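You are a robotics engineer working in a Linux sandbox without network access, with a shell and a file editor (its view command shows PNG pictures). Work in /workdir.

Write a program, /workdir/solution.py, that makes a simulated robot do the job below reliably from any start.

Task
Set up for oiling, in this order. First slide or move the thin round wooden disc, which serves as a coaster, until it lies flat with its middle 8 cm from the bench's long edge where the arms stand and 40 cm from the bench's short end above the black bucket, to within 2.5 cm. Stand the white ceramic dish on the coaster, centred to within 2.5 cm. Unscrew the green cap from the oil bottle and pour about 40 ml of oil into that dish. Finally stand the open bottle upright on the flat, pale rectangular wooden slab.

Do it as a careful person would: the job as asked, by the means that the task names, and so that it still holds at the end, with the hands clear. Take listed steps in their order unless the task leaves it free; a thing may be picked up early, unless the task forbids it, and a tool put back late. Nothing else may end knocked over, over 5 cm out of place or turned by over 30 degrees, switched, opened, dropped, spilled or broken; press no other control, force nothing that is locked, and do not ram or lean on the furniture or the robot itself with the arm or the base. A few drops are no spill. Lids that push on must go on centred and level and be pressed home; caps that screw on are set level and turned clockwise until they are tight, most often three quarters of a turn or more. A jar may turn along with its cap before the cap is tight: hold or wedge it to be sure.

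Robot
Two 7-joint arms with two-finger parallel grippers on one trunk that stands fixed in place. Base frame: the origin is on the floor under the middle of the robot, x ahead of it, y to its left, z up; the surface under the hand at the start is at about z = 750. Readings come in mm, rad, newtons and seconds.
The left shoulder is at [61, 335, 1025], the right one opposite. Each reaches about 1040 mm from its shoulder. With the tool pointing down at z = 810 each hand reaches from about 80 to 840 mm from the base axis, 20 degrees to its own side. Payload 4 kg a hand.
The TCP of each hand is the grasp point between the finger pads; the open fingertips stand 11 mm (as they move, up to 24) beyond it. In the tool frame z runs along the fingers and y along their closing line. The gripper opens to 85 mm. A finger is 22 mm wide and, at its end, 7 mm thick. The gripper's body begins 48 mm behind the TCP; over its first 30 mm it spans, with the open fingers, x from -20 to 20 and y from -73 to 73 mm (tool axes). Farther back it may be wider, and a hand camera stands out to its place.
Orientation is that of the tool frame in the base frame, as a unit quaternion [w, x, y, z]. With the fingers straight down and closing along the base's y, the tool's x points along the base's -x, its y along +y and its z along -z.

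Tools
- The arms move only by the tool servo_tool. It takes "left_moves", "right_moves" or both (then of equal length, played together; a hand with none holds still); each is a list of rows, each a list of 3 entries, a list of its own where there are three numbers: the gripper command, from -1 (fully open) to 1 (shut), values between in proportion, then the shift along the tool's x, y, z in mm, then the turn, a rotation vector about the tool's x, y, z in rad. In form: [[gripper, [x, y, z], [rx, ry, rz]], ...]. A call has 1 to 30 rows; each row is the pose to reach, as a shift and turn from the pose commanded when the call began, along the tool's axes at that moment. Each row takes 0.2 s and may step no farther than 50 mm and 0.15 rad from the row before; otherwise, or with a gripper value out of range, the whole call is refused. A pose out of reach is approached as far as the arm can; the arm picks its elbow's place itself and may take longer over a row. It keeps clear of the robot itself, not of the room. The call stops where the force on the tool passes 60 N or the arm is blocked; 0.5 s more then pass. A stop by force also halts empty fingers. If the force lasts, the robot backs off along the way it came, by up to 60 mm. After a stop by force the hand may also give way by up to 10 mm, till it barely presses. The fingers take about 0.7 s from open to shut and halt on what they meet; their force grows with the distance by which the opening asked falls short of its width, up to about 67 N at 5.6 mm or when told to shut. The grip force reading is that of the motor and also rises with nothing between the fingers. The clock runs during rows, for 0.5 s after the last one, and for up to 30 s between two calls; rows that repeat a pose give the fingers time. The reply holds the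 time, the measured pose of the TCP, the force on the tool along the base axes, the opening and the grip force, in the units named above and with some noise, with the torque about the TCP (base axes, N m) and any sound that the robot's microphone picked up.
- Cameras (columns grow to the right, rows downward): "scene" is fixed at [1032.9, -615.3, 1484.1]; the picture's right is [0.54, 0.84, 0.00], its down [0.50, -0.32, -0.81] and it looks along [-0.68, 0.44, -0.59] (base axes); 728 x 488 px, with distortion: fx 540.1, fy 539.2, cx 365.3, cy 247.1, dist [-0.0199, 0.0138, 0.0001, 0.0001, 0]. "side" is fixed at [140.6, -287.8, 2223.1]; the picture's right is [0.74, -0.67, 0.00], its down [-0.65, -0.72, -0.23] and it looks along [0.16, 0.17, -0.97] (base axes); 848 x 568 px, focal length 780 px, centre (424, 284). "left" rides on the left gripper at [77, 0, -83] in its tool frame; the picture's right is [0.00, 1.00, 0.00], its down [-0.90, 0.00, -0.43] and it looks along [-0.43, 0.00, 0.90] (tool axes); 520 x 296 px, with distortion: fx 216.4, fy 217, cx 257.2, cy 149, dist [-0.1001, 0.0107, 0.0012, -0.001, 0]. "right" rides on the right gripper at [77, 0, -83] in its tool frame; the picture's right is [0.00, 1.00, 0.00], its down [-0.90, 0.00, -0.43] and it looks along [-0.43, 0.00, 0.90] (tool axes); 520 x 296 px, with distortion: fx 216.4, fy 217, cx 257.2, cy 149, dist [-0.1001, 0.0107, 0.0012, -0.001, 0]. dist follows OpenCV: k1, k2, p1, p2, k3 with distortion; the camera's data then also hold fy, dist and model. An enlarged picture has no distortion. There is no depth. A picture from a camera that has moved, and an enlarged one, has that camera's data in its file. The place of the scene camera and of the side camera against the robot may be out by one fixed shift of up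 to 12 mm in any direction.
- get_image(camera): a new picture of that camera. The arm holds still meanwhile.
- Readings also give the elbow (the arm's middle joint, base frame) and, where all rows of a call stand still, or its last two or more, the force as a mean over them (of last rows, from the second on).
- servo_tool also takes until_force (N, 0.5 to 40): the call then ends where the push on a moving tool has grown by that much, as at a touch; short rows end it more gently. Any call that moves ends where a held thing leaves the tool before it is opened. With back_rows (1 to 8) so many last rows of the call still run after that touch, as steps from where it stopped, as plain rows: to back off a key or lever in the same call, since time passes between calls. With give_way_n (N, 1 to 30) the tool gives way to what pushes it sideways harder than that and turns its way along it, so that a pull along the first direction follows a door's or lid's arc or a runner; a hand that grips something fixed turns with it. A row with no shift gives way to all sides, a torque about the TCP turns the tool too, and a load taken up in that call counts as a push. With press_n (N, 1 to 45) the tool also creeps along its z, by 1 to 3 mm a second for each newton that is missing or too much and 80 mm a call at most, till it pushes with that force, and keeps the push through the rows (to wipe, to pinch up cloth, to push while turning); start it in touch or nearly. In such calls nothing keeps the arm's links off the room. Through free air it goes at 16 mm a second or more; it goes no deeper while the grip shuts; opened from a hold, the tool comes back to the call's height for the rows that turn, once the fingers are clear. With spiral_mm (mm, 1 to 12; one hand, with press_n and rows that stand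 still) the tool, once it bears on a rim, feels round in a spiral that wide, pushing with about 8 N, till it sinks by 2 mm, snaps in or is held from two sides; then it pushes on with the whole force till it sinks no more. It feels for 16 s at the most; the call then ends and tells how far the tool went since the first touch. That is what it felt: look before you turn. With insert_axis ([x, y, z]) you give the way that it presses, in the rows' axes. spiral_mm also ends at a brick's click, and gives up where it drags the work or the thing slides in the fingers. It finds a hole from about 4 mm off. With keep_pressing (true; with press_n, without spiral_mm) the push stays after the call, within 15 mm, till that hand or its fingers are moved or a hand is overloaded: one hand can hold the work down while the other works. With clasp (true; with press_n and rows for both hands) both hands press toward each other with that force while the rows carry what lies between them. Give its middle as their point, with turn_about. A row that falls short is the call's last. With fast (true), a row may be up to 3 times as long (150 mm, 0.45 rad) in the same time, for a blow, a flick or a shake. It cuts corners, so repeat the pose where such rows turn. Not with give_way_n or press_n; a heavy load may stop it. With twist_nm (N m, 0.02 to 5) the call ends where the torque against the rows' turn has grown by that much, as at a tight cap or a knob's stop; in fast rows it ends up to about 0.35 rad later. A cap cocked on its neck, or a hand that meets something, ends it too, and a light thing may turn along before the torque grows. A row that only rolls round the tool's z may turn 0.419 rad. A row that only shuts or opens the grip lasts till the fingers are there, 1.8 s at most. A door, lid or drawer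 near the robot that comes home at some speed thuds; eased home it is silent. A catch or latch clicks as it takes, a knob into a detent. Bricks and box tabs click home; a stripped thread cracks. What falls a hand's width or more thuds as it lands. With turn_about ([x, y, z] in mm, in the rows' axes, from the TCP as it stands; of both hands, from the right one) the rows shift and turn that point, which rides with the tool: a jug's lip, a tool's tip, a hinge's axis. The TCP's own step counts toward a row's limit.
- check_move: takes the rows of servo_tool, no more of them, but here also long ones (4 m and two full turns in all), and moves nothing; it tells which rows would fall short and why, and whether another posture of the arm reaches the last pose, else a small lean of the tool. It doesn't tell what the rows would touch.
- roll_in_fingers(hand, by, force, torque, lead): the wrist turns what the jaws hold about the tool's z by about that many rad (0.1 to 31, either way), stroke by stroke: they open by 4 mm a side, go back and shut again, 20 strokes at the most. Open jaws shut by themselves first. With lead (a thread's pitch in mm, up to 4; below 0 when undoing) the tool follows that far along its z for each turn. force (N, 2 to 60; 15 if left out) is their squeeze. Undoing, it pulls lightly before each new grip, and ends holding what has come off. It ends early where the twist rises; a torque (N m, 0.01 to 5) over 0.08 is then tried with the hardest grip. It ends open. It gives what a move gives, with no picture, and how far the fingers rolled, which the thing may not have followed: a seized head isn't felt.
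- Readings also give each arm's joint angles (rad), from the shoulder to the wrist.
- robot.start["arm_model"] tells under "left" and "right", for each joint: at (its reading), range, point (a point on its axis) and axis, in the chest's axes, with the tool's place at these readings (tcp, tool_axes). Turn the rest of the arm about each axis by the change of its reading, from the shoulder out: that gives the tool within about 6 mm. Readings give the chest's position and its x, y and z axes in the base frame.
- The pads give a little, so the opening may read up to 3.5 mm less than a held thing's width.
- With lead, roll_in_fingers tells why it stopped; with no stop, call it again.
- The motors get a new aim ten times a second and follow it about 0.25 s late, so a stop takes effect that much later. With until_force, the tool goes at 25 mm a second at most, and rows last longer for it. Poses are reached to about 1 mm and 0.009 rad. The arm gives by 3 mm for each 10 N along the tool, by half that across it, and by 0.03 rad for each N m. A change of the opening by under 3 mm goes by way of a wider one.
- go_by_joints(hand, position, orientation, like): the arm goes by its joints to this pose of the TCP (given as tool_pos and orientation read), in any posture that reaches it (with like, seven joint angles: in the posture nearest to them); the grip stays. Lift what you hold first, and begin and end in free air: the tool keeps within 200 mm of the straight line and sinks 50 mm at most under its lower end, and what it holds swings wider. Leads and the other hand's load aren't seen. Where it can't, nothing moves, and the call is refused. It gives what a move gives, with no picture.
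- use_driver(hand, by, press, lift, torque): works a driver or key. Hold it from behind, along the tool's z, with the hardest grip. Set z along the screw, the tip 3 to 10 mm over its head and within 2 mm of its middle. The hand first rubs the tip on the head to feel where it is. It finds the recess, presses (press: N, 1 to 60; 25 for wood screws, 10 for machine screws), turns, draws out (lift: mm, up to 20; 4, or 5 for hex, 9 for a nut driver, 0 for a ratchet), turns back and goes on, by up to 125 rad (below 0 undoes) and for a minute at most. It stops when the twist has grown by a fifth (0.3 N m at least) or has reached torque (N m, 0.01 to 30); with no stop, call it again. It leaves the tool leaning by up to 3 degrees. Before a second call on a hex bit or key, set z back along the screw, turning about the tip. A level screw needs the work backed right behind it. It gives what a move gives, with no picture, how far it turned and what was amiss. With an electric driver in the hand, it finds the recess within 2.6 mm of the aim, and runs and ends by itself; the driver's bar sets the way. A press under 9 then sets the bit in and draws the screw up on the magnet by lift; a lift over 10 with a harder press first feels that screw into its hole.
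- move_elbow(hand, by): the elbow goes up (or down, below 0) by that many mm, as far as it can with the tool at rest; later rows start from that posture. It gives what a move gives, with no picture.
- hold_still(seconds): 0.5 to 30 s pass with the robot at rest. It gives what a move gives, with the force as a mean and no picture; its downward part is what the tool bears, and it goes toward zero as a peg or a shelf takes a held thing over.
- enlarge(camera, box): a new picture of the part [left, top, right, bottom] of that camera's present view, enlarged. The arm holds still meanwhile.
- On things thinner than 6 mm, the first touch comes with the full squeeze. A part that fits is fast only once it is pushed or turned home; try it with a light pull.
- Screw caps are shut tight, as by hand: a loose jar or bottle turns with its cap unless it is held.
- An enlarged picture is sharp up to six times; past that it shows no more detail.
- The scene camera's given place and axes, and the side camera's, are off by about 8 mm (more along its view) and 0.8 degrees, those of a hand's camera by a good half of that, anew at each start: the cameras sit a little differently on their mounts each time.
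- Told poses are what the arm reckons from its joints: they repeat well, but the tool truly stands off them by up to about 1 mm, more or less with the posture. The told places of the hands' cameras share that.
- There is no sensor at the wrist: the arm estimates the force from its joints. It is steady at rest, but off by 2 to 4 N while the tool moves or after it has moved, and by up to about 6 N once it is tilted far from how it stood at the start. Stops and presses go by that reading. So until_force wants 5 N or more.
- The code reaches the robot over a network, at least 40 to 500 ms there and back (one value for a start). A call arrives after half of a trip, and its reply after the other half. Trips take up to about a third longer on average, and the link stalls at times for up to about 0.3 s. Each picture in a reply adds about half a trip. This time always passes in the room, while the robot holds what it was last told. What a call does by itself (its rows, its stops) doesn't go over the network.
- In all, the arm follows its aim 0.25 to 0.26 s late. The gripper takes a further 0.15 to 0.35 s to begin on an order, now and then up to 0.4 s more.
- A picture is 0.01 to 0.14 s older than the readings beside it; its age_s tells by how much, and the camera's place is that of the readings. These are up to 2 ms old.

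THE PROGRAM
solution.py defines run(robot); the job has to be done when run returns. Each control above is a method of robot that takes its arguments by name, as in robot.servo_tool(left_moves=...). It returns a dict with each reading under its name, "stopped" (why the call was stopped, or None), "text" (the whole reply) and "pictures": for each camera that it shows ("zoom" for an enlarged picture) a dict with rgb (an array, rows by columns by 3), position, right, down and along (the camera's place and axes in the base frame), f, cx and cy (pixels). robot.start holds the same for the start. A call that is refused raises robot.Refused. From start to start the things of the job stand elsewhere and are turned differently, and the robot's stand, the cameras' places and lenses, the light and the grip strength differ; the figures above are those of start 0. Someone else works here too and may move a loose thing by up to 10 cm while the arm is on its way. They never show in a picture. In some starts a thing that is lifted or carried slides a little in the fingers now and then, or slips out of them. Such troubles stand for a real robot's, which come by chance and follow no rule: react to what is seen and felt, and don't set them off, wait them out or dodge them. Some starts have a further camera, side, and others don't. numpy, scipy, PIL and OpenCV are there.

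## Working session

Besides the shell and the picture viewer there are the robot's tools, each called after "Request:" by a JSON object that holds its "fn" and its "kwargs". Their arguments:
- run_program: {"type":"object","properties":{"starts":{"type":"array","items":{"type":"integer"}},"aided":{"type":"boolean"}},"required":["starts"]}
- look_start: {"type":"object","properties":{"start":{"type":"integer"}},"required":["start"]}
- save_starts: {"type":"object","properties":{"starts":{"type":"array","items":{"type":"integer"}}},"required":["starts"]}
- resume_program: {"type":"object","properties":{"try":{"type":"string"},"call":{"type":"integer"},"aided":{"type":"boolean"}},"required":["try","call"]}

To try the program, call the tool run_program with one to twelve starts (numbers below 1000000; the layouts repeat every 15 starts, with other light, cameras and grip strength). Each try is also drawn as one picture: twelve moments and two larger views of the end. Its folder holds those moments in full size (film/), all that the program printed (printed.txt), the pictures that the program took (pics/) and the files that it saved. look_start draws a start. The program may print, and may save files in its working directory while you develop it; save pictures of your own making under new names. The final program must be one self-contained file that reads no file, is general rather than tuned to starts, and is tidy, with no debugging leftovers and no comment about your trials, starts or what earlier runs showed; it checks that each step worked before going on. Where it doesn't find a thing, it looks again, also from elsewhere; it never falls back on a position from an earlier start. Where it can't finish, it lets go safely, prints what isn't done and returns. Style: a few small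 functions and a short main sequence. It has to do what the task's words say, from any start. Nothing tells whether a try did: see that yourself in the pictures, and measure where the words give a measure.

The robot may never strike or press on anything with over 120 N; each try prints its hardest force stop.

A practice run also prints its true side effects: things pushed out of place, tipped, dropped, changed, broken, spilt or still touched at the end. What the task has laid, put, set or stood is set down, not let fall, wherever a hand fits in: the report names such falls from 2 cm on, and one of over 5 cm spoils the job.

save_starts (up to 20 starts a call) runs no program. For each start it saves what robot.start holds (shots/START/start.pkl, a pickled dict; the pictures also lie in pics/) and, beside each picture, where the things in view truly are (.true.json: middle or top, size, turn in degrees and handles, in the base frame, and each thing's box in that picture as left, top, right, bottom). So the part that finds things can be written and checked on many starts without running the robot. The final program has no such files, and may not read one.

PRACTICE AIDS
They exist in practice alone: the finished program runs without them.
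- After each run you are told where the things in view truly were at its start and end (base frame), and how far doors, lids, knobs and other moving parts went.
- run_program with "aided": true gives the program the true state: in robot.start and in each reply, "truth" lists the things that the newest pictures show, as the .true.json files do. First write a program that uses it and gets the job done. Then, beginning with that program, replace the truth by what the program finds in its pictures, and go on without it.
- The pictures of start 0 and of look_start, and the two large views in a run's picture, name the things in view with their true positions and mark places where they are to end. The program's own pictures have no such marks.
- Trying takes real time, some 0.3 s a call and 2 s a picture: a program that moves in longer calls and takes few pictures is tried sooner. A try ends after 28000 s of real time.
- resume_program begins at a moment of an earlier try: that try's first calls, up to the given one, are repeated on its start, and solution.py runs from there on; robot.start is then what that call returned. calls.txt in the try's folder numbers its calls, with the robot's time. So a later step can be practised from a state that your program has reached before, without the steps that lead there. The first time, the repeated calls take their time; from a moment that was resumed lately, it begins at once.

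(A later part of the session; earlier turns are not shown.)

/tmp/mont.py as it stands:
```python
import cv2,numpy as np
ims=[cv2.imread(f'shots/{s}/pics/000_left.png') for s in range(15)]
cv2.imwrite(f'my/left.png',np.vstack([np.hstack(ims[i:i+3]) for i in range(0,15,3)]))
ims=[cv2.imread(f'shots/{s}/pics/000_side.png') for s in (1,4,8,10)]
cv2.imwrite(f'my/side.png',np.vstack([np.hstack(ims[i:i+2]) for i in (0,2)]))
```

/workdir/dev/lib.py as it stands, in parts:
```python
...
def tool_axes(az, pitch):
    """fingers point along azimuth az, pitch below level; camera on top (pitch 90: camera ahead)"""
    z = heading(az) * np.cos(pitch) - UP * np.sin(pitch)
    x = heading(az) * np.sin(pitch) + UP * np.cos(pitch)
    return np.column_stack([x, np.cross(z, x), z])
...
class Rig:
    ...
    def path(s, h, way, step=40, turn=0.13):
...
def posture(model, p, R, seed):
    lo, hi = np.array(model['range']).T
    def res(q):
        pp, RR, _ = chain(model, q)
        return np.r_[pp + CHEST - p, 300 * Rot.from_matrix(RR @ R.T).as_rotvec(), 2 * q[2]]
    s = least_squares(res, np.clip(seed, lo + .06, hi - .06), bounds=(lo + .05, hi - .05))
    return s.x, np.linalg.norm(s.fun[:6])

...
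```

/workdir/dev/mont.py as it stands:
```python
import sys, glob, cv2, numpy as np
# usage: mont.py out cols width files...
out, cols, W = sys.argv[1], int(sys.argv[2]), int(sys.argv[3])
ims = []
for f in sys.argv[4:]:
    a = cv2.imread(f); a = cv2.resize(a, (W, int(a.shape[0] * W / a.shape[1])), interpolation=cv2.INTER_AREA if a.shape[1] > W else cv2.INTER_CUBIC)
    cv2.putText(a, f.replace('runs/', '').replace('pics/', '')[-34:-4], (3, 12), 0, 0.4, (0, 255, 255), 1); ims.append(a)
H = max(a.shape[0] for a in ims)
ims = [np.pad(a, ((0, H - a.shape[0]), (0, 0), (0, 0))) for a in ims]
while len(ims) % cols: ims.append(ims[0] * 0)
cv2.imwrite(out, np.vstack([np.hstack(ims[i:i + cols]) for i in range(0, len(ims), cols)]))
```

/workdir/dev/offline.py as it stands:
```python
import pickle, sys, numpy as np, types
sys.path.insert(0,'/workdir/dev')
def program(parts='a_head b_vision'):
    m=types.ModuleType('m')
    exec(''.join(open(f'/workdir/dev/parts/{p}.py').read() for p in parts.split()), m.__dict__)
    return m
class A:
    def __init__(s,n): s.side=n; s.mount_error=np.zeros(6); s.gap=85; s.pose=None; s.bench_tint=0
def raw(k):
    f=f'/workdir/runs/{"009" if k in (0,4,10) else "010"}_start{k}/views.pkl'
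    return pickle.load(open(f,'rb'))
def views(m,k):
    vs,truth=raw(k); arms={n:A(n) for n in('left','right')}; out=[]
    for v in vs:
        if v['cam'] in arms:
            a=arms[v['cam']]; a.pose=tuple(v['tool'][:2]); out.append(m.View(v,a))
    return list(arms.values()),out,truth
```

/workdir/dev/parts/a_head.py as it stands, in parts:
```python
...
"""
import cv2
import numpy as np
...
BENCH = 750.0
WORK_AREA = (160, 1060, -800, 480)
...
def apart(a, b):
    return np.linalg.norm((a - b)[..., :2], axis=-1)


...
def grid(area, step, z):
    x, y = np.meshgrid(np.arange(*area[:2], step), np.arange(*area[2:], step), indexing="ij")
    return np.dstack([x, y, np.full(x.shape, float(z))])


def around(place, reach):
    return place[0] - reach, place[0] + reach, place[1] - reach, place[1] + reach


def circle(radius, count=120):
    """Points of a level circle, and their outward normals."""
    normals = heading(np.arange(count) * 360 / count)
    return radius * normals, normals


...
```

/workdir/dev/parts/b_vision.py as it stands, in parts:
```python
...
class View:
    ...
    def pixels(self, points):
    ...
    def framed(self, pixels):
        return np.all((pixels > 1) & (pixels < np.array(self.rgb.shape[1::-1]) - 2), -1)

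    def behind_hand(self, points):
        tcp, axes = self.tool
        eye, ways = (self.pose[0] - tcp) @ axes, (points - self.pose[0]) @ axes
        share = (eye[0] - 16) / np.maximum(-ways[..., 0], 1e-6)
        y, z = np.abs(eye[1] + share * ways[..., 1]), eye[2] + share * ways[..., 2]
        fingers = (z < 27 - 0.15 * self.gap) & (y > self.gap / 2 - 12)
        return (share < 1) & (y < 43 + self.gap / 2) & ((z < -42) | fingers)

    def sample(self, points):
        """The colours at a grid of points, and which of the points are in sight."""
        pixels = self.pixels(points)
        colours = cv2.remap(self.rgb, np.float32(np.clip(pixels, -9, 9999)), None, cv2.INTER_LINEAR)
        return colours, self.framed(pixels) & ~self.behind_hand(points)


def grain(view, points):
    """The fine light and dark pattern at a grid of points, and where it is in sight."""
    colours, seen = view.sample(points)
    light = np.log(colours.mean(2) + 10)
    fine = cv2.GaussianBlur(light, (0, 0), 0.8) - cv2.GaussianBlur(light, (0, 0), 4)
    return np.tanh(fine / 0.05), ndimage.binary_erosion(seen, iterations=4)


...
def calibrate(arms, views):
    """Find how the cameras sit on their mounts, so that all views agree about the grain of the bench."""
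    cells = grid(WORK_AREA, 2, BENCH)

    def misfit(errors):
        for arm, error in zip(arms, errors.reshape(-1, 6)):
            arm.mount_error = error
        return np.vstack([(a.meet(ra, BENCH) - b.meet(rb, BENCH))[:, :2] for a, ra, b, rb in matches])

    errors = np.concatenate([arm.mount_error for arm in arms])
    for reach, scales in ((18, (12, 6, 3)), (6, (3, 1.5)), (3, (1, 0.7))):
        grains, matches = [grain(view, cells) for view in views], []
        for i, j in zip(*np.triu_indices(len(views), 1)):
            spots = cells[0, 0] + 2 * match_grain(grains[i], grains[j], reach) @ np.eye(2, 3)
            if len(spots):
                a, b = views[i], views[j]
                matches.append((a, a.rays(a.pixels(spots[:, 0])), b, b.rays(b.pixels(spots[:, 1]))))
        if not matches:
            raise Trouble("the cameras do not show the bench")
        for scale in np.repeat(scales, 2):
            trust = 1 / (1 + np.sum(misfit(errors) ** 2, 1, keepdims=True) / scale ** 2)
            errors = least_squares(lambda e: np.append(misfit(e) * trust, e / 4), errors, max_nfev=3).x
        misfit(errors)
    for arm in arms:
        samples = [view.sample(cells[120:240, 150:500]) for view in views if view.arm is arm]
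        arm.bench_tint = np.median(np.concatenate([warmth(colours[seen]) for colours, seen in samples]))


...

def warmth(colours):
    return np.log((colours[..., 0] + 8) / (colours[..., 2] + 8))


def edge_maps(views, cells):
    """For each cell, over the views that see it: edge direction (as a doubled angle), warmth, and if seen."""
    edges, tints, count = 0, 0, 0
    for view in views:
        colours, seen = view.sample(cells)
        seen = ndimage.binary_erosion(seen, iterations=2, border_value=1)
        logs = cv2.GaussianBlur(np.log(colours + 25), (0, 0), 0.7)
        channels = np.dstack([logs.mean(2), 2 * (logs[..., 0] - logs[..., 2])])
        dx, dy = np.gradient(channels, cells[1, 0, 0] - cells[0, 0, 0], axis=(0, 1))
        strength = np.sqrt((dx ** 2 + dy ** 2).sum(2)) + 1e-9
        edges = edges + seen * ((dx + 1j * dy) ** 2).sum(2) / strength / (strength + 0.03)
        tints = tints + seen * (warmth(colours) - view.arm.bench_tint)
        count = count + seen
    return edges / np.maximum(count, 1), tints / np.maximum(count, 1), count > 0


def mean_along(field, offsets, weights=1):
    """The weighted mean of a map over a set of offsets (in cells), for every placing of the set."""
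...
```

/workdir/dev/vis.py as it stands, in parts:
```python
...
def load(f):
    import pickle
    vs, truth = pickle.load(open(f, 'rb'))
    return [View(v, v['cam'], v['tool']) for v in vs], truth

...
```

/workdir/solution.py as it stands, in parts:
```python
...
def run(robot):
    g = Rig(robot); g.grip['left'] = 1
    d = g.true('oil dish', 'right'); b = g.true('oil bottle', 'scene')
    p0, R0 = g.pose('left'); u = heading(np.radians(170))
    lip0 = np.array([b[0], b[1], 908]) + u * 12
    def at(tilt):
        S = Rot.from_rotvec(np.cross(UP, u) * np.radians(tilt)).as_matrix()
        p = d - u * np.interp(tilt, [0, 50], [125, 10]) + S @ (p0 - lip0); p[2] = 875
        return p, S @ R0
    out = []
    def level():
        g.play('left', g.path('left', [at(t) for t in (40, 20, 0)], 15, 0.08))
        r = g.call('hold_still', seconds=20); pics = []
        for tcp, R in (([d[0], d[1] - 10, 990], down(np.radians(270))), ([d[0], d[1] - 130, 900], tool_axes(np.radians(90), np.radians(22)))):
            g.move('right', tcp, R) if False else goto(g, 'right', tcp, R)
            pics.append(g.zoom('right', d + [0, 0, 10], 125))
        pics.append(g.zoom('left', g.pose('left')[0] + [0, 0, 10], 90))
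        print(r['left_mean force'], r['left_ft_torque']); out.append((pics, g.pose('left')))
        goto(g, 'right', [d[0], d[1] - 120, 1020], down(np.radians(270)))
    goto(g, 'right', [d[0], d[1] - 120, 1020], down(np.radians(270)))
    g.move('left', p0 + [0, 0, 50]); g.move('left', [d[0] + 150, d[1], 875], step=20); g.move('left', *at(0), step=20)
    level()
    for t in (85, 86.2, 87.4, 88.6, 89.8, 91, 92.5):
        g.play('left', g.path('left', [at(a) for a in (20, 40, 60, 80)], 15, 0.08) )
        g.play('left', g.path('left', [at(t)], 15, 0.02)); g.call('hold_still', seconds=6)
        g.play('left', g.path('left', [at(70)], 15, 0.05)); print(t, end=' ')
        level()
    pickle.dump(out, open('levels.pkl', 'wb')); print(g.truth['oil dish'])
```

View /workdir/my/m.png

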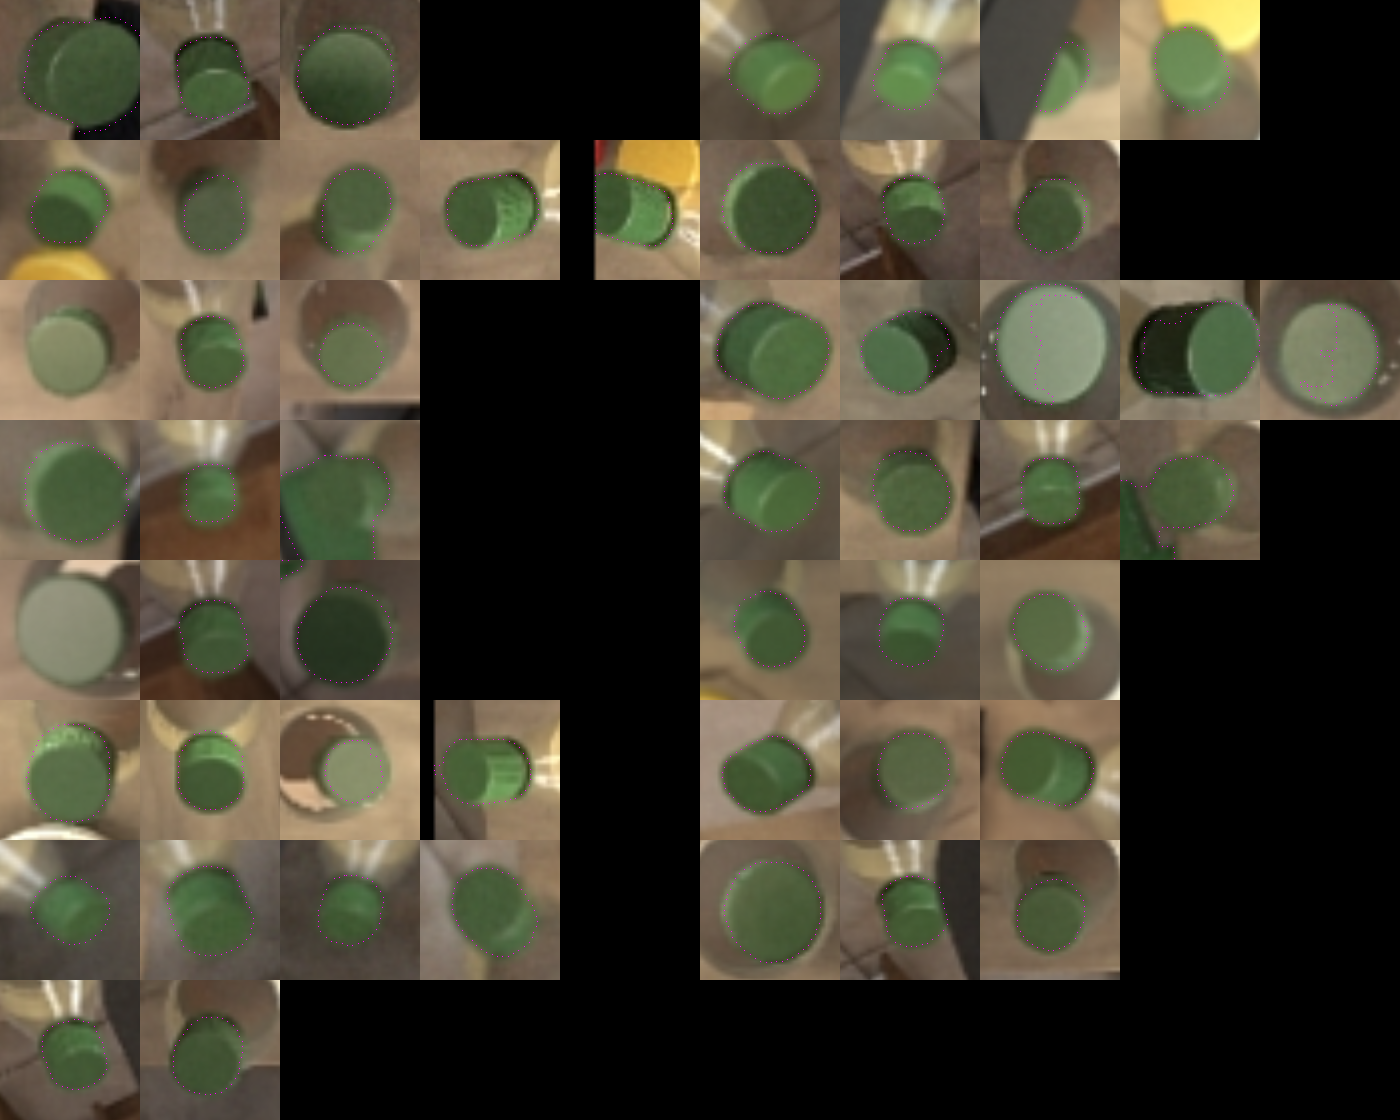

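```bash
cd /workdir; python - <<'E'
s=open('dev/parts/b_vision.py').read()
s=s.replace('''        arm.bench_tint = np.median(np.concatenate([warmth(colours[seen]) for colours, seen in samples]))
''','''        arm.bench_colour = np.median(np.concatenate([colours[seen] for colours, seen in samples]), 0)
''')
s=s.replace('''def warmth(colours):
    return np.log((colours[..., 0] + 8) / (colours[..., 2] + 8))


''','')
s=s.replace('''        tints = tints + seen * (warmth(colours) - view.arm.bench_tint)
''','''        tints = tints + seen * (view.against_bench(colours) @ [1, 0, -1])
''')
s=s.replace('''        return colours, self.framed(pixels) & ~self.behind_hand(points)
''','''        return colours, self.framed(pixels) & ~self.behind_hand(points)

    def against_bench(self, colours):
        """Colours as log ratios to the bench's, which takes out the camera's own cast."""
        return np.log((colours + 8) / (self.arm.bench_colour + 8))
''')
open('dev/parts/b_vision.py','w').write(s)
E
cat > dev/parts/c_cap.py <<'E'

def greenness(view, colours):
    tint = view.against_bench(colours)
    return np.clip(np.minimum(tint @ [-1, 1, 0] - 0.1, tint @ [-1, 2, -1] - 0.08) / 0.1, 0, 1)


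def find_green(views, area, z, step=1.5):
    """The score and the middle of the best cap-sized green spot at a height."""
    cells, green, count = grid(area, step, z), 0, 0
    for view in views:
        colours, seen = view.sample(cells)
        green, count = green + seen * greenness(view, colours), count + seen
    green = green / np.maximum(count, 1)
    scores = cv2.GaussianBlur(green, (0, 0), 10 / step) - 2 * mean_along(green, circle(36 / step)[0])
    best = np.unravel_index(scores.argmax(), scores.shape)
    weights = green * (apart(cells, cells[best]) < 34) + 1e-9
    return scores[best], np.average(cells.reshape(-1, 3), 0, weights.ravel())


def find_clutter(views, step=2.5):
    """Upright cylinders (x, y, radius, top) over whatever stands clearly above the bench."""
    heights, agreement = np.arange(0, 90, 8), []
    for height in heights:
        cells, patterns = grid(WORK_AREA, step, BENCH + height), []
        for view in views:
            fine, seen = grain(view, cells)
            patterns.append((fine / np.sqrt(cv2.blur(fine ** 2, (9, 9)) + 0.02) * seen, seen))
        total, count = 0, 1
        for (a, seen_a), (b, seen_b) in combinations(patterns, 2):
            total, count = total + np.maximum(cv2.blur(a * b, (9, 9)), 0) ** 2, count + (seen_a & seen_b)
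        agreement.append(cv2.blur(total / count, (5, 5)))
    raised = np.max(agreement, 0) > 1.2 * (agreement[0] + 0.05)
    relief = cv2.medianBlur(np.uint8(heights[np.argmax(agreement, 0)] * raised), 11)
    depth, posts = step * ndimage.distance_transform_edt(ndimage.binary_fill_holes(relief > 10)), []
    while depth.max() > 10:
        cell = np.unravel_index(depth.argmax(), depth.shape)
        inside = apart(cells, cells[cell]) < depth[cell] + 5
        posts.append((*cells[cell][:2], depth[cell] + 5, BENCH + 4 + np.percentile(relief[inside], 85)))
        depth[inside] = 0
    return np.reshape(posts, (-1, 4))

E
sed -i 's/^import cv2$/from itertools import combinations\n\nimport cv2/' dev/parts/a_head.py
cat > /tmp/t2.py <<'E'
import sys,time; sys.path.insert(0,'/workdir/dev')
from offline import *
import cv2
m=program('a_head b_vision c_cap'); cal={}
tiles=[]
for k in range(15):
    arms,vs,t=views(m,k)
    m.calibrate(arms,vs); cal[k]=[(a.mount_error,a.bench_colour) for a in arms]
    b=np.array(t['oil bottle']['centre'][:2]+[900.]); o=[]
    s,p=m.find_green(vs,m.WORK_AREA,900); o.append(f'all {s:.2f} {(p-b)[:2].round(1)}')
    for v in vs:
        s,p=m.find_green([v],m.around(b,160),900)
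        if s>0.15 or (v.framed(v.pixels(b)) and not v.behind_hand(b)): o.append(f'{s:.2f} {(p-b)[:2].round(1)}')
    t0=time.time(); P=m.find_clutter(vs); 
    print(k,len(P),f'{time.time()-t0:.1f}s',*o,sep=' | ',flush=True)
    G=m.grid(m.WORK_AREA,2.5,750); acc=0;n=0
    for v in vs:
        c,s=v.sample(G); acc=acc+c*s[...,None]; n=n+s
    im=np.ascontiguousarray(np.uint8(acc/np.maximum(n,1)[...,None])[::-1,::-1,::-1])
    for x,y,r,top in P:
        q=(int((480-y)/2.5),int((1060-x)/2.5)); cv2.circle(im,q,int(r/2.5),(255,0,0) if top>800 else (0,255,0)); cv2.putText(im,str(int(top-750)),(q[0]-7,q[1]+3),0,0.3,(0,0,0))
    tiles.append(im)
pickle.dump(cal,open('/workdir/my/cal.pkl','wb'))
tiles.append(tiles[0]*0)
cv2.imwrite('/workdir/my/m.png',np.vstack([np.hstack(tiles[i:i+4]) for i in range(0,16,4)]))
E
python /tmp/t2.py
```

```text
0 | 94 | 3.1s | all 0.79 [-0.7  4.6] | 0.82 [0.8 5.6] | 0.85 [-1.2  5.9] | 0.91 [-20.8  88. ]
1 | 124 | 3.2s | all 0.77 [-0.6 -1.2] | 0.80 [ 0.3 -1.1] | 0.68 [-1.4 -2. ] | 0.74 [-0.2 -2.3] | 0.74 [1.5 2.6] | 0.82 [-0.9 -2.8]
2 | 114 | 3.0s | all 0.75 [-92.8 199.3] | 0.65 [ 0.5 -0.4] | 0.82 [-1.3  1.9] | 0.68 [-1.8 -0.7]
3 | 128 | 3.2s | all 0.87 [-72.1  58.7] | 0.87 [-72.2  59.5] | 0.80 [-0.1 -2.8] | 0.95 [-7.8  8.3]
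4 | 94 | 2.9s | all 0.86 [-51.6 131.6] | 0.86 [-51.4 131.7] | 0.68 [-0.1 -6.3] | 0.90 [ 8.3 52.1]
5 | 120 | 3.1s | all 0.75 [0.  0.6] | 0.31 [  2.2 -18.6] | 0.76 [ 1.9 -0.2] | 0.80 [-0.3  1.3] | 0.57 [-0.5 -1.6] | 0.87 [-0.5  2.9]
6 | 140 | 3.3s | all 0.85 [0.6 0.6] | 0.91 [1.  1.6] | 0.86 [1.6 0.3] | 0.90 [0.1 1.1] | 0.77 [-0.6 -1.4]
7 | 123 | 3.4s | all 0.81 [-2.9  2.6] | 0.55 [ 42.7 103.3] | 0.86 [-2.9  3.9] | 0.76 [-2.9  0.7]
8 | 129 | 3.3s | all 0.85 [-221.3  187.1] | 0.88 [3.2 4.8] | 0.46 [6.3 4. ] | 0.88 [1.7 4.3] | 0.49 [-3.1 -5.8] | 0.74 [ 0.3 -0.5]
9 | 123 | 3.4s | all 0.78 [-1.8 -0.3] | 0.88 [-57.2  66.6] | 0.86 [-2.2  0.3] | 0.86 [38.5 94.1]
10 | 120 | 3.4s | all 0.75 [ 0.2 -1.5] | 0.82 [0.4 1.6] | 0.80 [ 0.8 -2.7] | 0.60 [ 0.4 -1.2] | 0.82 [-0.1 -4.6] | 0.67 [ 0.2 -1.6] | 0.83 [-0.4  1.5]
11 | 139 | 3.5s | all 0.70 [-0.8  2.7] | 0.99 [-138.7 -145.2] | 0.82 [-132.8   67.1] | 0.88 [-0.4  1.5] | 0.72 [-24.4  37.1]
12 | 145 | 3.6s | all 0.80 [-0.3  0.8] | 0.78 [-0.2 -0.2] | 0.88 [-0.3  1.9] | 0.87 [-123.7  106.2]
13 | 147 | 3.5s | all 0.79 [0.7 1.3] | 0.17 [-23.3   1.3] | 0.85 [3.  2.4] | 0.71 [-0.3 -1.3] | 0.82 [0.6 1.6]
14 | 125 | 3.3s | all 0.74 [-0.8  1.1] | 0.84 [-51.5  94.3] | 0.71 [1.2 3.4] | 0.77 [ 42.9 110.1]
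```

View /workdir/my/m.png

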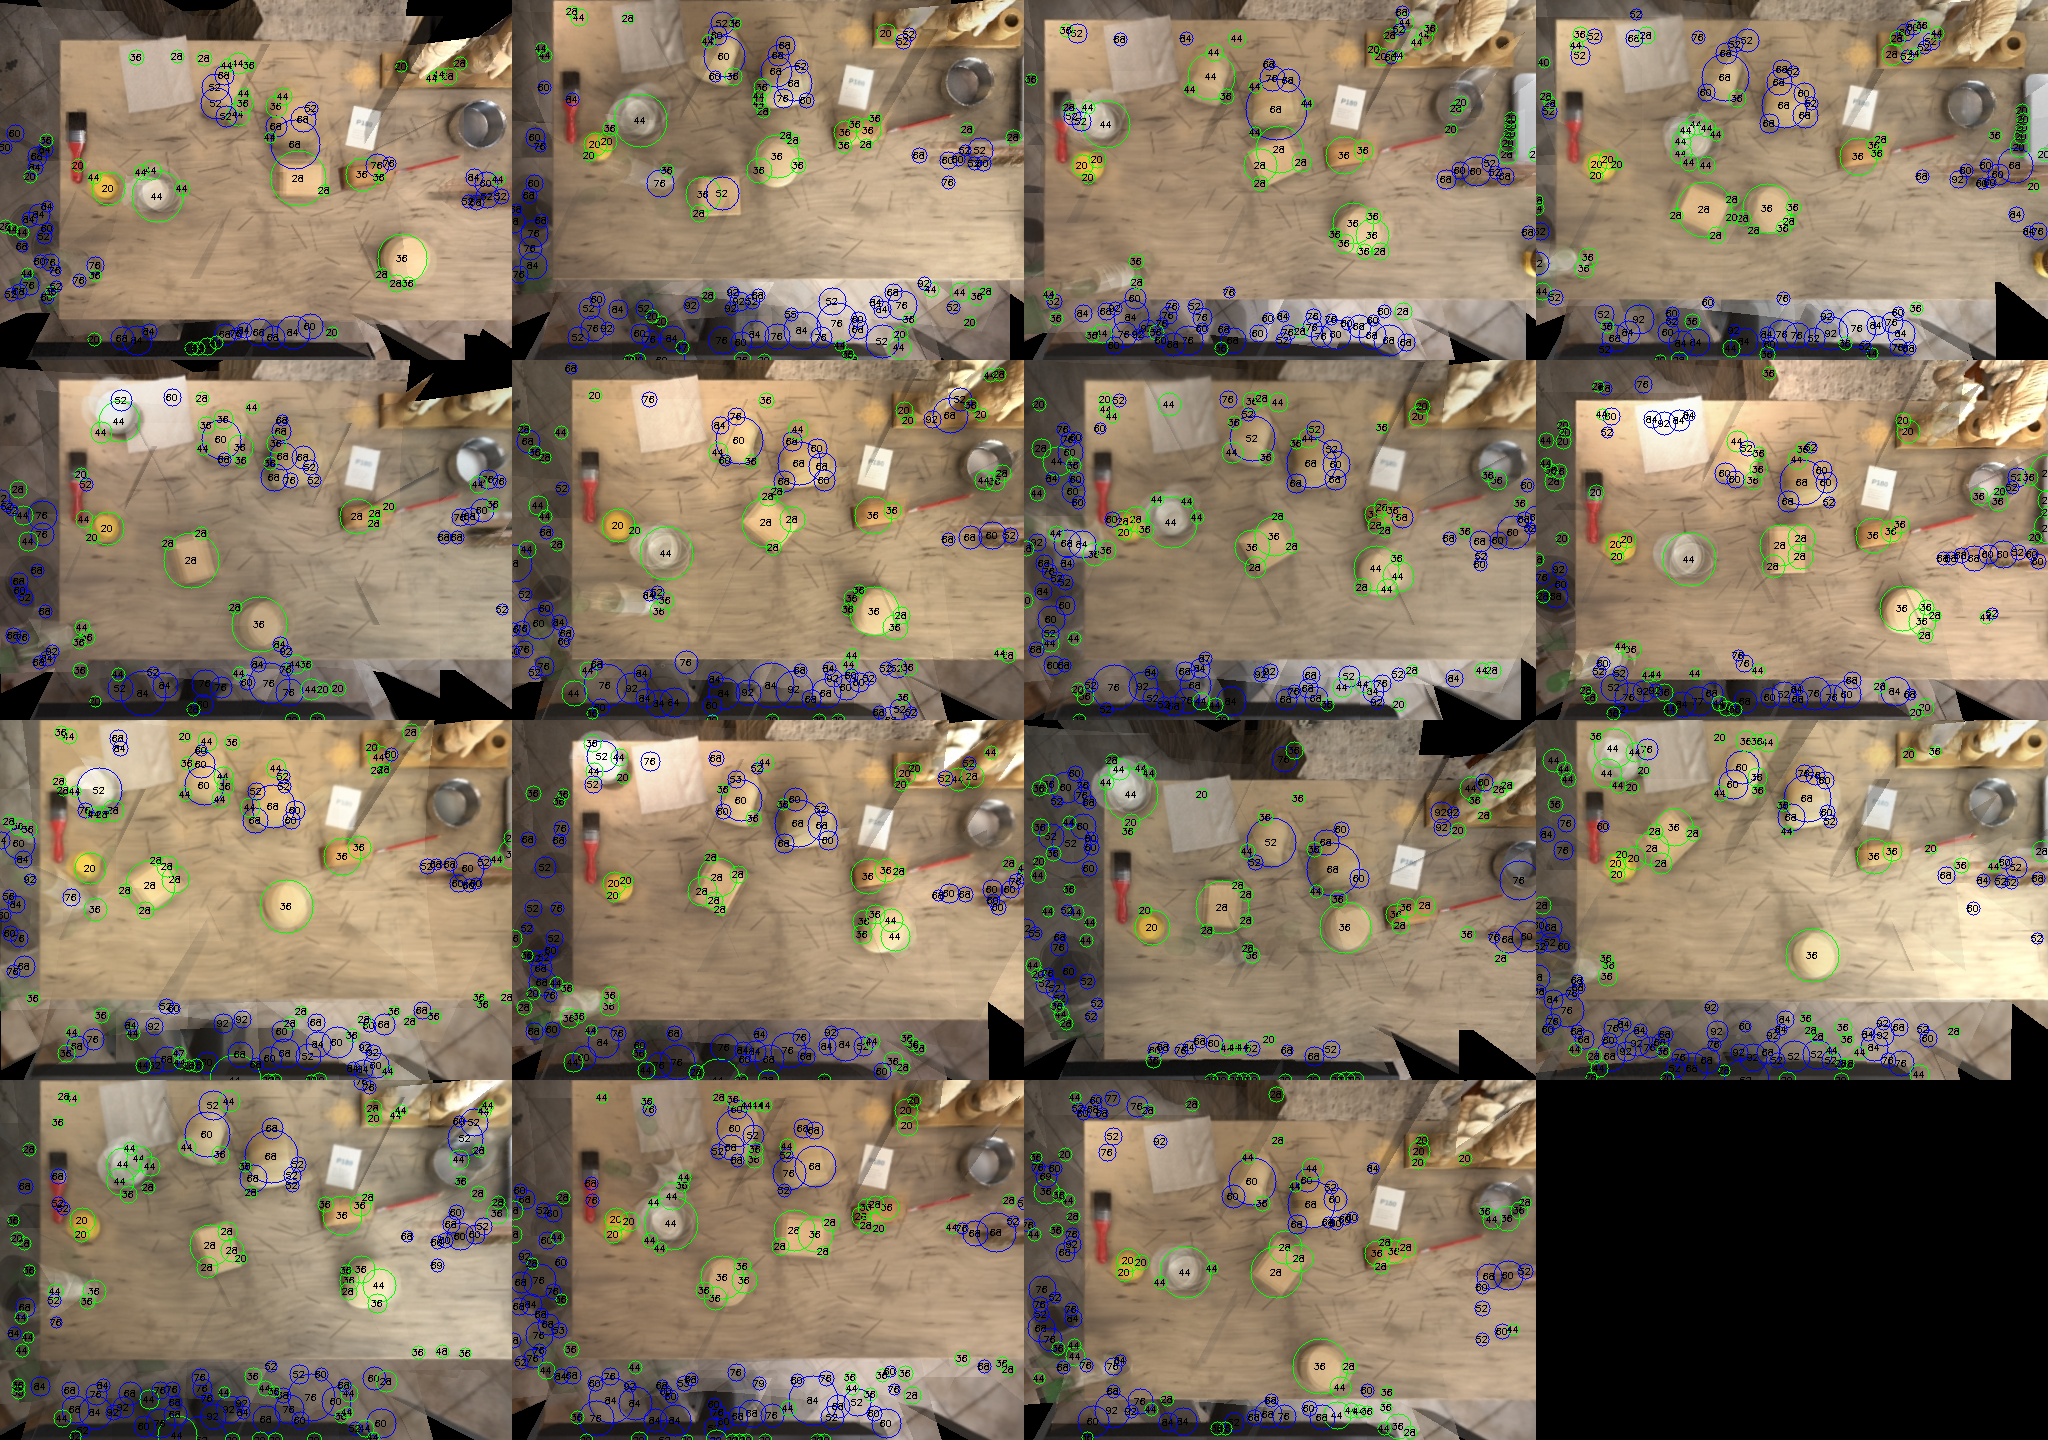

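```bash
cd /workdir; cat > /tmp/t3.py <<'E'
import sys,time; sys.path.insert(0,'/workdir/dev')
from offline import *
import cv2
m=program('a_head b_vision c_cap'); cal=pickle.load(open('/workdir/my/cal.pkl','rb'))
for k in range(15):
    arms,vs,t=views(m,k)
    for a,c in zip(arms,cal[k]): a.mount_error,a.bench_colour=c
    b=np.array(t['oil bottle']['centre'][:2]+[900.]); C=[];D=[]
    for v in vs:
        G=m.grid(m.WORK_AREA,2,900); c,s=v.sample(G); g=(m.greenness(v,c)>0.8)&s
        w=v.against_bench(c)@[1,0,-1]; near=m.apart(G,b)<16; far=m.apart(G,b)>45
        C.append(w[g&near]); D.append(w[g&far])
    C=np.concatenate(C);D=np.concatenate(D)
    print(k,np.percentile(C,[2,10,50,90]).round(2),len(D) and np.percentile(D,[10,50,90,98]).round(2))
E
python /tmp/t3.py
```

```text
0 [-0.21 -0.19 -0.16 -0.1 ] [-0.28 -0.23 -0.15 -0.1 ]
1 [-0.17 -0.16 -0.12 -0.06] [-0.26 -0.22 -0.15 -0.07]
2 [-0.21 -0.16 -0.11 -0.09] [-0.28 -0.25 -0.18 -0.12]
3 [-0.21 -0.18 -0.13 -0.1 ] [-0.27 -0.24 -0.17 -0.09]
4 [-0.21 -0.2  -0.17 -0.12] [-0.27 -0.24 -0.18 -0.1 ]
5 [-0.21 -0.19 -0.15 -0.11] [-0.26 -0.24 -0.17 -0.12]
6 [-0.25 -0.24 -0.17 -0.12] [-0.29 -0.26 -0.2  -0.11]
7 [-0.22 -0.18 -0.13 -0.1 ] [-0.26 -0.23 -0.15 -0.1 ]
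8 [-0.25 -0.22 -0.13 -0.08] [-0.26 -0.23 -0.16 -0.07]
9 [-0.2  -0.18 -0.14 -0.1 ] [-0.27 -0.22 -0.16 -0.09]
10 [-0.28 -0.23 -0.18 -0.07] [-0.29 -0.26 -0.2  -0.16]
11 [-0.2  -0.18 -0.12 -0.08] [-0.24 -0.2  -0.14 -0.07]
12 [-0.24 -0.21 -0.11 -0.07] [-0.26 -0.22 -0.14 -0.05]
13 [-0.25 -0.23 -0.14 -0.09] [-0.3  -0.26 -0.2  -0.12]
14 [-0.21 -0.17 -0.13 -0.09] [-0.3  -0.27 -0.2  -0.1 ]
```

```bash
cd /workdir; python dev/mont.py my/m.png 3 520 runs/007_start0/pics/*_left.png runs/007_start0/pics/*_right.png runs/008_start0/pics/*_left.png runs/005_start0/pics/*_left.png; ls runs/005_start0/pics
```

```text
020_left.json
020_left.png
021_side.json
021_side.png
028_left.json
028_left.png
033_left.json
033_left.png
037_left.json
037_left.png
042_left.json
042_left.png
045_right.json
045_right.png
```

View /workdir/my/m.png

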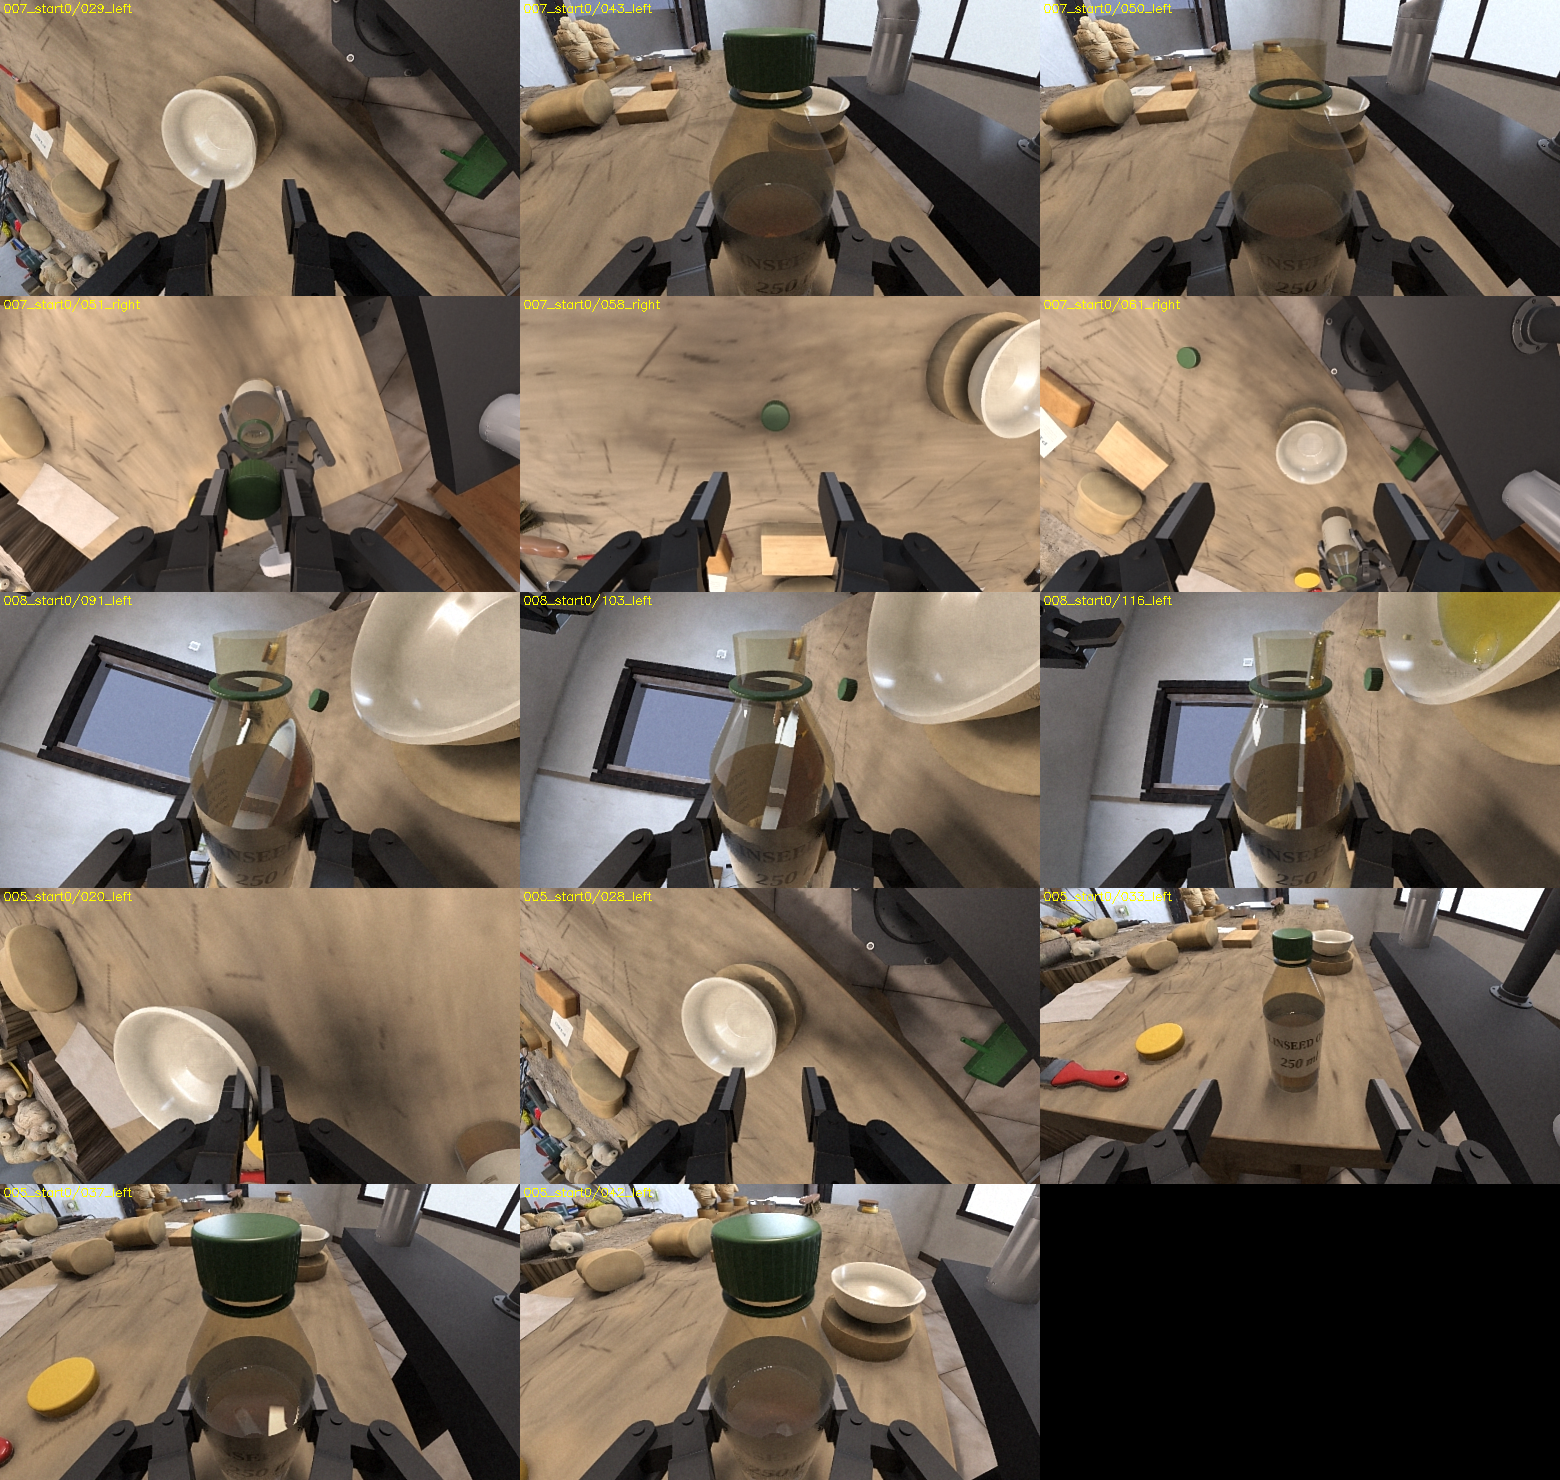

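```bash
cd /workdir; cat > /tmp/t4.py <<'E'
import sys; sys.path.insert(0,'/workdir/dev')
from lib import *
import pickle
m=pickle.load(open('shots/0/start.pkl','rb'))['arm_model']['left']
np.set_printoptions(precision=2,suppress=True)
for p,az,pi,seed in [((600,250,1090),-45,8,[-.4,.6,0,2,2,-1.4,0]),((520,300,1090),-65,8,[-.4,.6,0,2,2,-1.4,0]),((450,300,1100),0,90,[0,.3,0,1.5,0,1.3,0]),((400,380,1130),0,90,[0,.3,0,1.5,0,1.3,0]),((300,230,1020),-110,8,[-.7,.6,0,2,2,-1.4,0]),((300,230,825),-110,8,[-.7,.6,0,2,2,-1.4,0]),((794,67,825),-40,8,[0,.6,0,2,2,-1.4,0]),((794,67,825),0,8,[0,.6,0,2,0,-1.4,0]),((794,67,825),20,8,[0,.6,0,2,0,-1.4,0]),((662,-244,850),-45,8,[0.7,.6,0,2,0,-1.4,0])]:
    print(p,az,*posture(m,np.array(p,float),tool_axes(np.radians(az),np.radians(pi)),seed))
E
python /tmp/t4.py; grep -h "stopped\|left the" runs/*/printed.txt | sort | uniq -c | sort -rn | head
```

```text
(600, 250, 1090) -45 [-0.4   0.46  0.    2.13  1.31 -1.25 -0.53] 8.297082614810083e-13
(520, 300, 1090) -65 [-0.65  0.56  0.    1.93  1.82 -1.59 -0.64] 1.6542725089222494e-13
(450, 300, 1100) 0 [ 0.07  0.19 -0.    1.48  0.    1.48 -0.07] 2.4705369383599725e-13
(400, 380, 1130) 0 [-0.15  0.07  0.    1.52  0.    1.55  0.15] 6.139826371108629e-13
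(300, 230, 1020) -110 [-0.5   0.68 -0.    2.04  2.42 -1.74 -0.27] 9.521415124497002e-12
(300, 230, 825) -110 [-0.5   1.19  0.    1.95  2.42 -1.44 -0.01] 5.9362348684211915e-12
(794, 67, 825) -40 [ 0.13  1.23  0.    1.56  0.63 -1.14 -0.2 ] 3.781510965284717e-13
(794, 67, 825) 0 [ 0.55  1.23 -0.    1.57 -0.6  -1.15  0.19] 1.2417414977663223e-12
(794, 67, 825) 20 [ 0.69  1.31 -0.    1.25 -1.18 -1.17  0.53] 1.887849187448966e-13
(662, -244, 850) -45 [ 0.75  1.2   0.    1.5   0.05 -0.99 -0.02] 1.5606106177684722e-12
      2   stopped: stopped in row 5 (left hand): the force on the tool changed by as much as was asked; the commanded pose now lies on the row's line, as far along as the tool got
      1 {'stopped': None, 'text': 'left hand would fall short: row 1 (row 1: joint 4 at its end (1 is at the shoulder); short by 249.0 mm and 0.0 rad; no clear posture reaches the last pose from here)', 'left hand would fall short': 'row 1 (row 1: joint 4 at its end (1 is at the shoulder); short by 249.0 mm and 0.0 rad; no clear posture reaches the last pose from here)', 'truth': [{'name': 'thin plinth', 'centre': [413.0, -517.0, 765.0], 'size': [110.0, 110.0, 30.0], 'yaw': 1.0, 'tilt': 0, 'foot_top_z': [750.0, 780.0]}, {'name': 'carving bench', 'top': [610.0, -350.0, 750.0], 'size': [1340.0, 690.0], 'yaw': -90.0}, {'name': 'oil dish', 'centre': [571.0, 83.0, 771.0], 'size': [100.0, 98.0, 41.0], 'yaw': 153.0, 'tilt': 0, 'foot_top_z': [750.0, 791.0]}, {'name': 'oil bottle', 'centre': [395.0, 248.0, 829.0], 'size': [56.0, 56.0, 158.0], 'yaw': -162.0, 'tilt': 0, 'foot_top_z': [750.0, 908.0]}, {'name': 'square plinth', 'centre': [607.0, -265.0, 762.0], 'size': [110.0, 90.0, 25.0], 'yaw': 89.0, 'tilt': 0, 'foot_top_z': [750.0, 775.0]}, {'name': 'oil bottle cap', 'centre': [395.0, 248.0, 903.0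], 'size': [30.0, 30.0, 16.0], 'yaw': -162.0, 'tilt': 0, 'foot_top_z': [895.0, 911.0]}, {'name': 'wax cake', 'centre': [590.0, 210.0, 759.0], 'size': [65.0, 65.0, 18.0], 'yaw': -90.0, 'tilt': 0, 'foot_top_z': [750.0, 768.0]}, {'name': 'paint brush', 'centre': [690.0, 280.0, 757.0], 'size': [176.0, 41.0, 13.0], 'yaw': 0.0, 'tilt': 0, 'foot_top_z': [750.0, 763.0], 'handles': [[639.0, 280.0, 756.0]]}], 'pictures': {}}
      1 {'stopped': None, 'text': 'every row is in reach', 'every row is in reach': '', 'truth': [{'name': 'thin plinth', 'centre': [413.0, -517.0, 765.0], 'size': [110.0, 110.0, 30.0], 'yaw': 1.0, 'tilt': 0, 'foot_top_z': [750.0, 780.0]}, {'name': 'carving bench', 'top': [610.0, -350.0, 750.0], 'size': [1340.0, 690.0], 'yaw': -90.0}, {'name': 'oil dish', 'centre': [571.0, 83.0, 771.0], 'size': [100.0, 98.0, 41.0], 'yaw': 153.0, 'tilt': 0, 'foot_top_z': [750.0, 791.0]}, {'name': 'oil bottle', 'centre': [395.0, 248.0, 829.0], 'size': [56.0, 56.0, 158.0], 'yaw': -162.0, 'tilt': 0, 'foot_top_z': [750.0, 908.0]}, {'name': 'square plinth', 'centre': [607.0, -265.0, 762.0], 'size': [110.0, 90.0, 25.0], 'yaw': 89.0, 'tilt': 0, 'foot_top_z': [750.0, 775.0]}, {'name': 'oil bottle cap', 'centre': [395.0, 248.0, 903.0], 'size': [30.0, 30.0, 16.0], 'yaw': -162.0, 'tilt': 0, 'foot_top_z': [895.0, 911.0]}, {'name': 'wax cake', 'centre': [590.0, 210.0, 759.0], 'size': [65.0, 65.0, 18.0], 'yaw': -90.0, 'tilt': 0, 'foot_top_z': [750.0, 768.0]}, {'name': 'paint brush', 'centre': [690.0, 280.0, 757.0], 'size': [176.0, 41.0, 13.0], 'yaw': 0.0, 'tilt': 0, 'foot_top_z': [750.0, 763.0], 'handles': [[639.0, 280.0, 756.0]]}], 'pictures': {}}
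      1 {'stopped': None, 'text': '5.37 times; it has an f, cx and cy of its own', '5.37 times; it has an f, cx and cy of its own': '', 'truth': [{'name': 'thin plinth', 'centre': [413.0, -517.0, 765.0], 'size': [110.0, 110.0, 30.0], 'yaw': 1.0, 'tilt': 0, 'foot_top_z': [750.0, 780.0]}, {'name': 'carving bench', 'top': [610.0, -350.0, 750.0], 'size': [1340.0, 690.0], 'yaw': -90.0}, {'name': 'oil dish', 'centre': [571.0, 83.0, 771.0], 'size': [100.0, 98.0, 41.0], 'yaw': 153.0, 'tilt': 0, 'foot_top_z': [750.0, 791.0]}, {'name': 'oil bottle', 'centre': [395.0, 248.0, 829.0], 'size': [56.0, 56.0, 158.0], 'yaw': -162.0, 'tilt': 0, 'foot_top_z': [750.0, 908.0]}, {'name': 'square plinth', 'centre': [607.0, -265.0, 762.0], 'size': [110.0, 90.0, 25.0], 'yaw': 89.0, 'tilt': 0, 'foot_top_z': [750.0, 775.0]}, {'name': 'oil bottle cap', 'centre': [395.0, 248.0, 903.0], 'size': [30.0, 30.0, 16.0], 'yaw': -162.0, 'tilt': 0, 'foot_top_z': [895.0, 911.0]}, {'name': 'wax cake', 'centre': [590.0, 210.0, 759.0], 'size': [65.0, 65.0, 18.0], 'yaw': -90.0, 'tilt': 0, 'foot_top_z': [750.0, 768.0]}, {'name': 'paint brush', 'centre': [690.0, 280.0, 757.0], 'size': [176.0, 41.0, 13.0], 'yaw': 0.0, 'tilt': 0, 'foot_top_z': [750.0, 763.0], 'handles': [[639.0, 280.0, 756.0]]}]}
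      1 {'stopped': None, 'text': "t: 3.2\nleft_tool_pos: [447.2, 109.0, 1087.6]\nleft_orientation: [0.0, 0.0, 1.0, 0.0]\nleft_wrist_force: [-0.8, 0.7, -0.1]\nleft_ft_torque: [-0.21, -0.02, -0.07]\nleft_finger_gap: 85.1\nleft_grasp_force: 0.1\nleft_joint angles: [0.222, 0.356, -0.442, 1.325, 0.15, 1.494, 2.489]\nleft_elbow: [202.1, 304.0, 1420.0]\nright_tool_pos: [407.5, -212.8, 1109.1]\nright_orientation: [0.0, 0.0, 1.0, 0.0]\nright_wrist_force: [0.1, 0.1, -0.1]\nright_ft_torque: [0.1, 0.02, 0.1]\nright_finger_gap: 85.1\nright_grasp_force: 0.0\nright_joint angles: [-0.602, 0.347, -1.295, 1.492, 0.333, 1.552, 2.459]\nright_elbow: [168.1, -415.9, 1423.1]\nleft joints allow a turn about the tool's z of: [1.222, -5.934]\nchest position: [-0.2, -0.0, 1025.0]\nchest axes: [[1.0, 0.0, 0.0], [0.0, 1.0, 0.0], [0.0, 0.0, 1.0]]", 't': 3.2, 'left_tool_pos': [447.2, 109.0, 1087.6], 'left_orientation': [0.0, 0.0, 1.0, 0.0], 'left_wrist_force': [-0.8, 0.7, -0.1], 'left_ft_torque': [-0.21, -0.02, -0.07], 'left_finger_gap': 85.1, 'left_grasp_force': 0.1, 'left_joint angles': [0.222, 0.356, -0.442, 1.325, 0.15, 1.494, 2.489], 'left_elbow': [202.1, 304.0, 1420.0], 'right_tool_pos': [407.5, -212.8, 1109.1], 'right_orientation': [0.0, 0.0, 1.0, 0.0], 'right_wrist_force': [0.1, 0.1, -0.1], 'right_ft_torque': [0.1, 0.02, 0.1], 'right_finger_gap': 85.1, 'right_grasp_force': 0.0, 'right_joint angles': [-0.602, 0.347, -1.295, 1.492, 0.333, 1.552, 2.459], 'right_elbow': [168.1, -415.9, 1423.1], "left joints allow a turn about the tool's z of": [1.222, -5.934], 'chest position': [-0.2, -0.0, 1025.0], 'chest axes': [[1.0, 0.0, 0.0], [0.0, 1.0, 0.0], [0.0, 0.0, 1.0]]} []
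      1 ['stopped', 'text', 't', 'left_tool_pos', 'left_orientation', 'left_wrist_force', 'left_ft_torque', 'left_finger_gap', 'left_grasp_force', 'left_joint angles', 'left_elbow', 'right_tool_pos', 'right_orientation', 'right_wrist_force', 'right_ft_torque', 'right_finger_gap', 'right_grasp_force', 'right_joint angles', 'right_elbow', "right joints allow a turn about the tool's z of", 'chest position', 'chest axes', 'truth', 'pictures', 'arm_model']
      1  it has come off its thread and is still held ['stopped', 'text', 't', 'chest position', 'chest axes', 'fingers rolled', 'strokes', 'truth', 'pictures']
      1   stopped: stopped in row 6 (left hand): the force on the tool changed by as much as was asked; the commanded pose now lies on the row's line, as far along as the tool got
      1   stopped: stopped in row 5 (right hand): the force on the tool changed by as much as was asked; the commanded pose now lies on the row's line, as far along as the tool got
      1   stopped: stopped in row 4 (right hand): the force on the tool changed by as much as was asked; the commanded pose now lies on the row's line, as far along as the tool got
```

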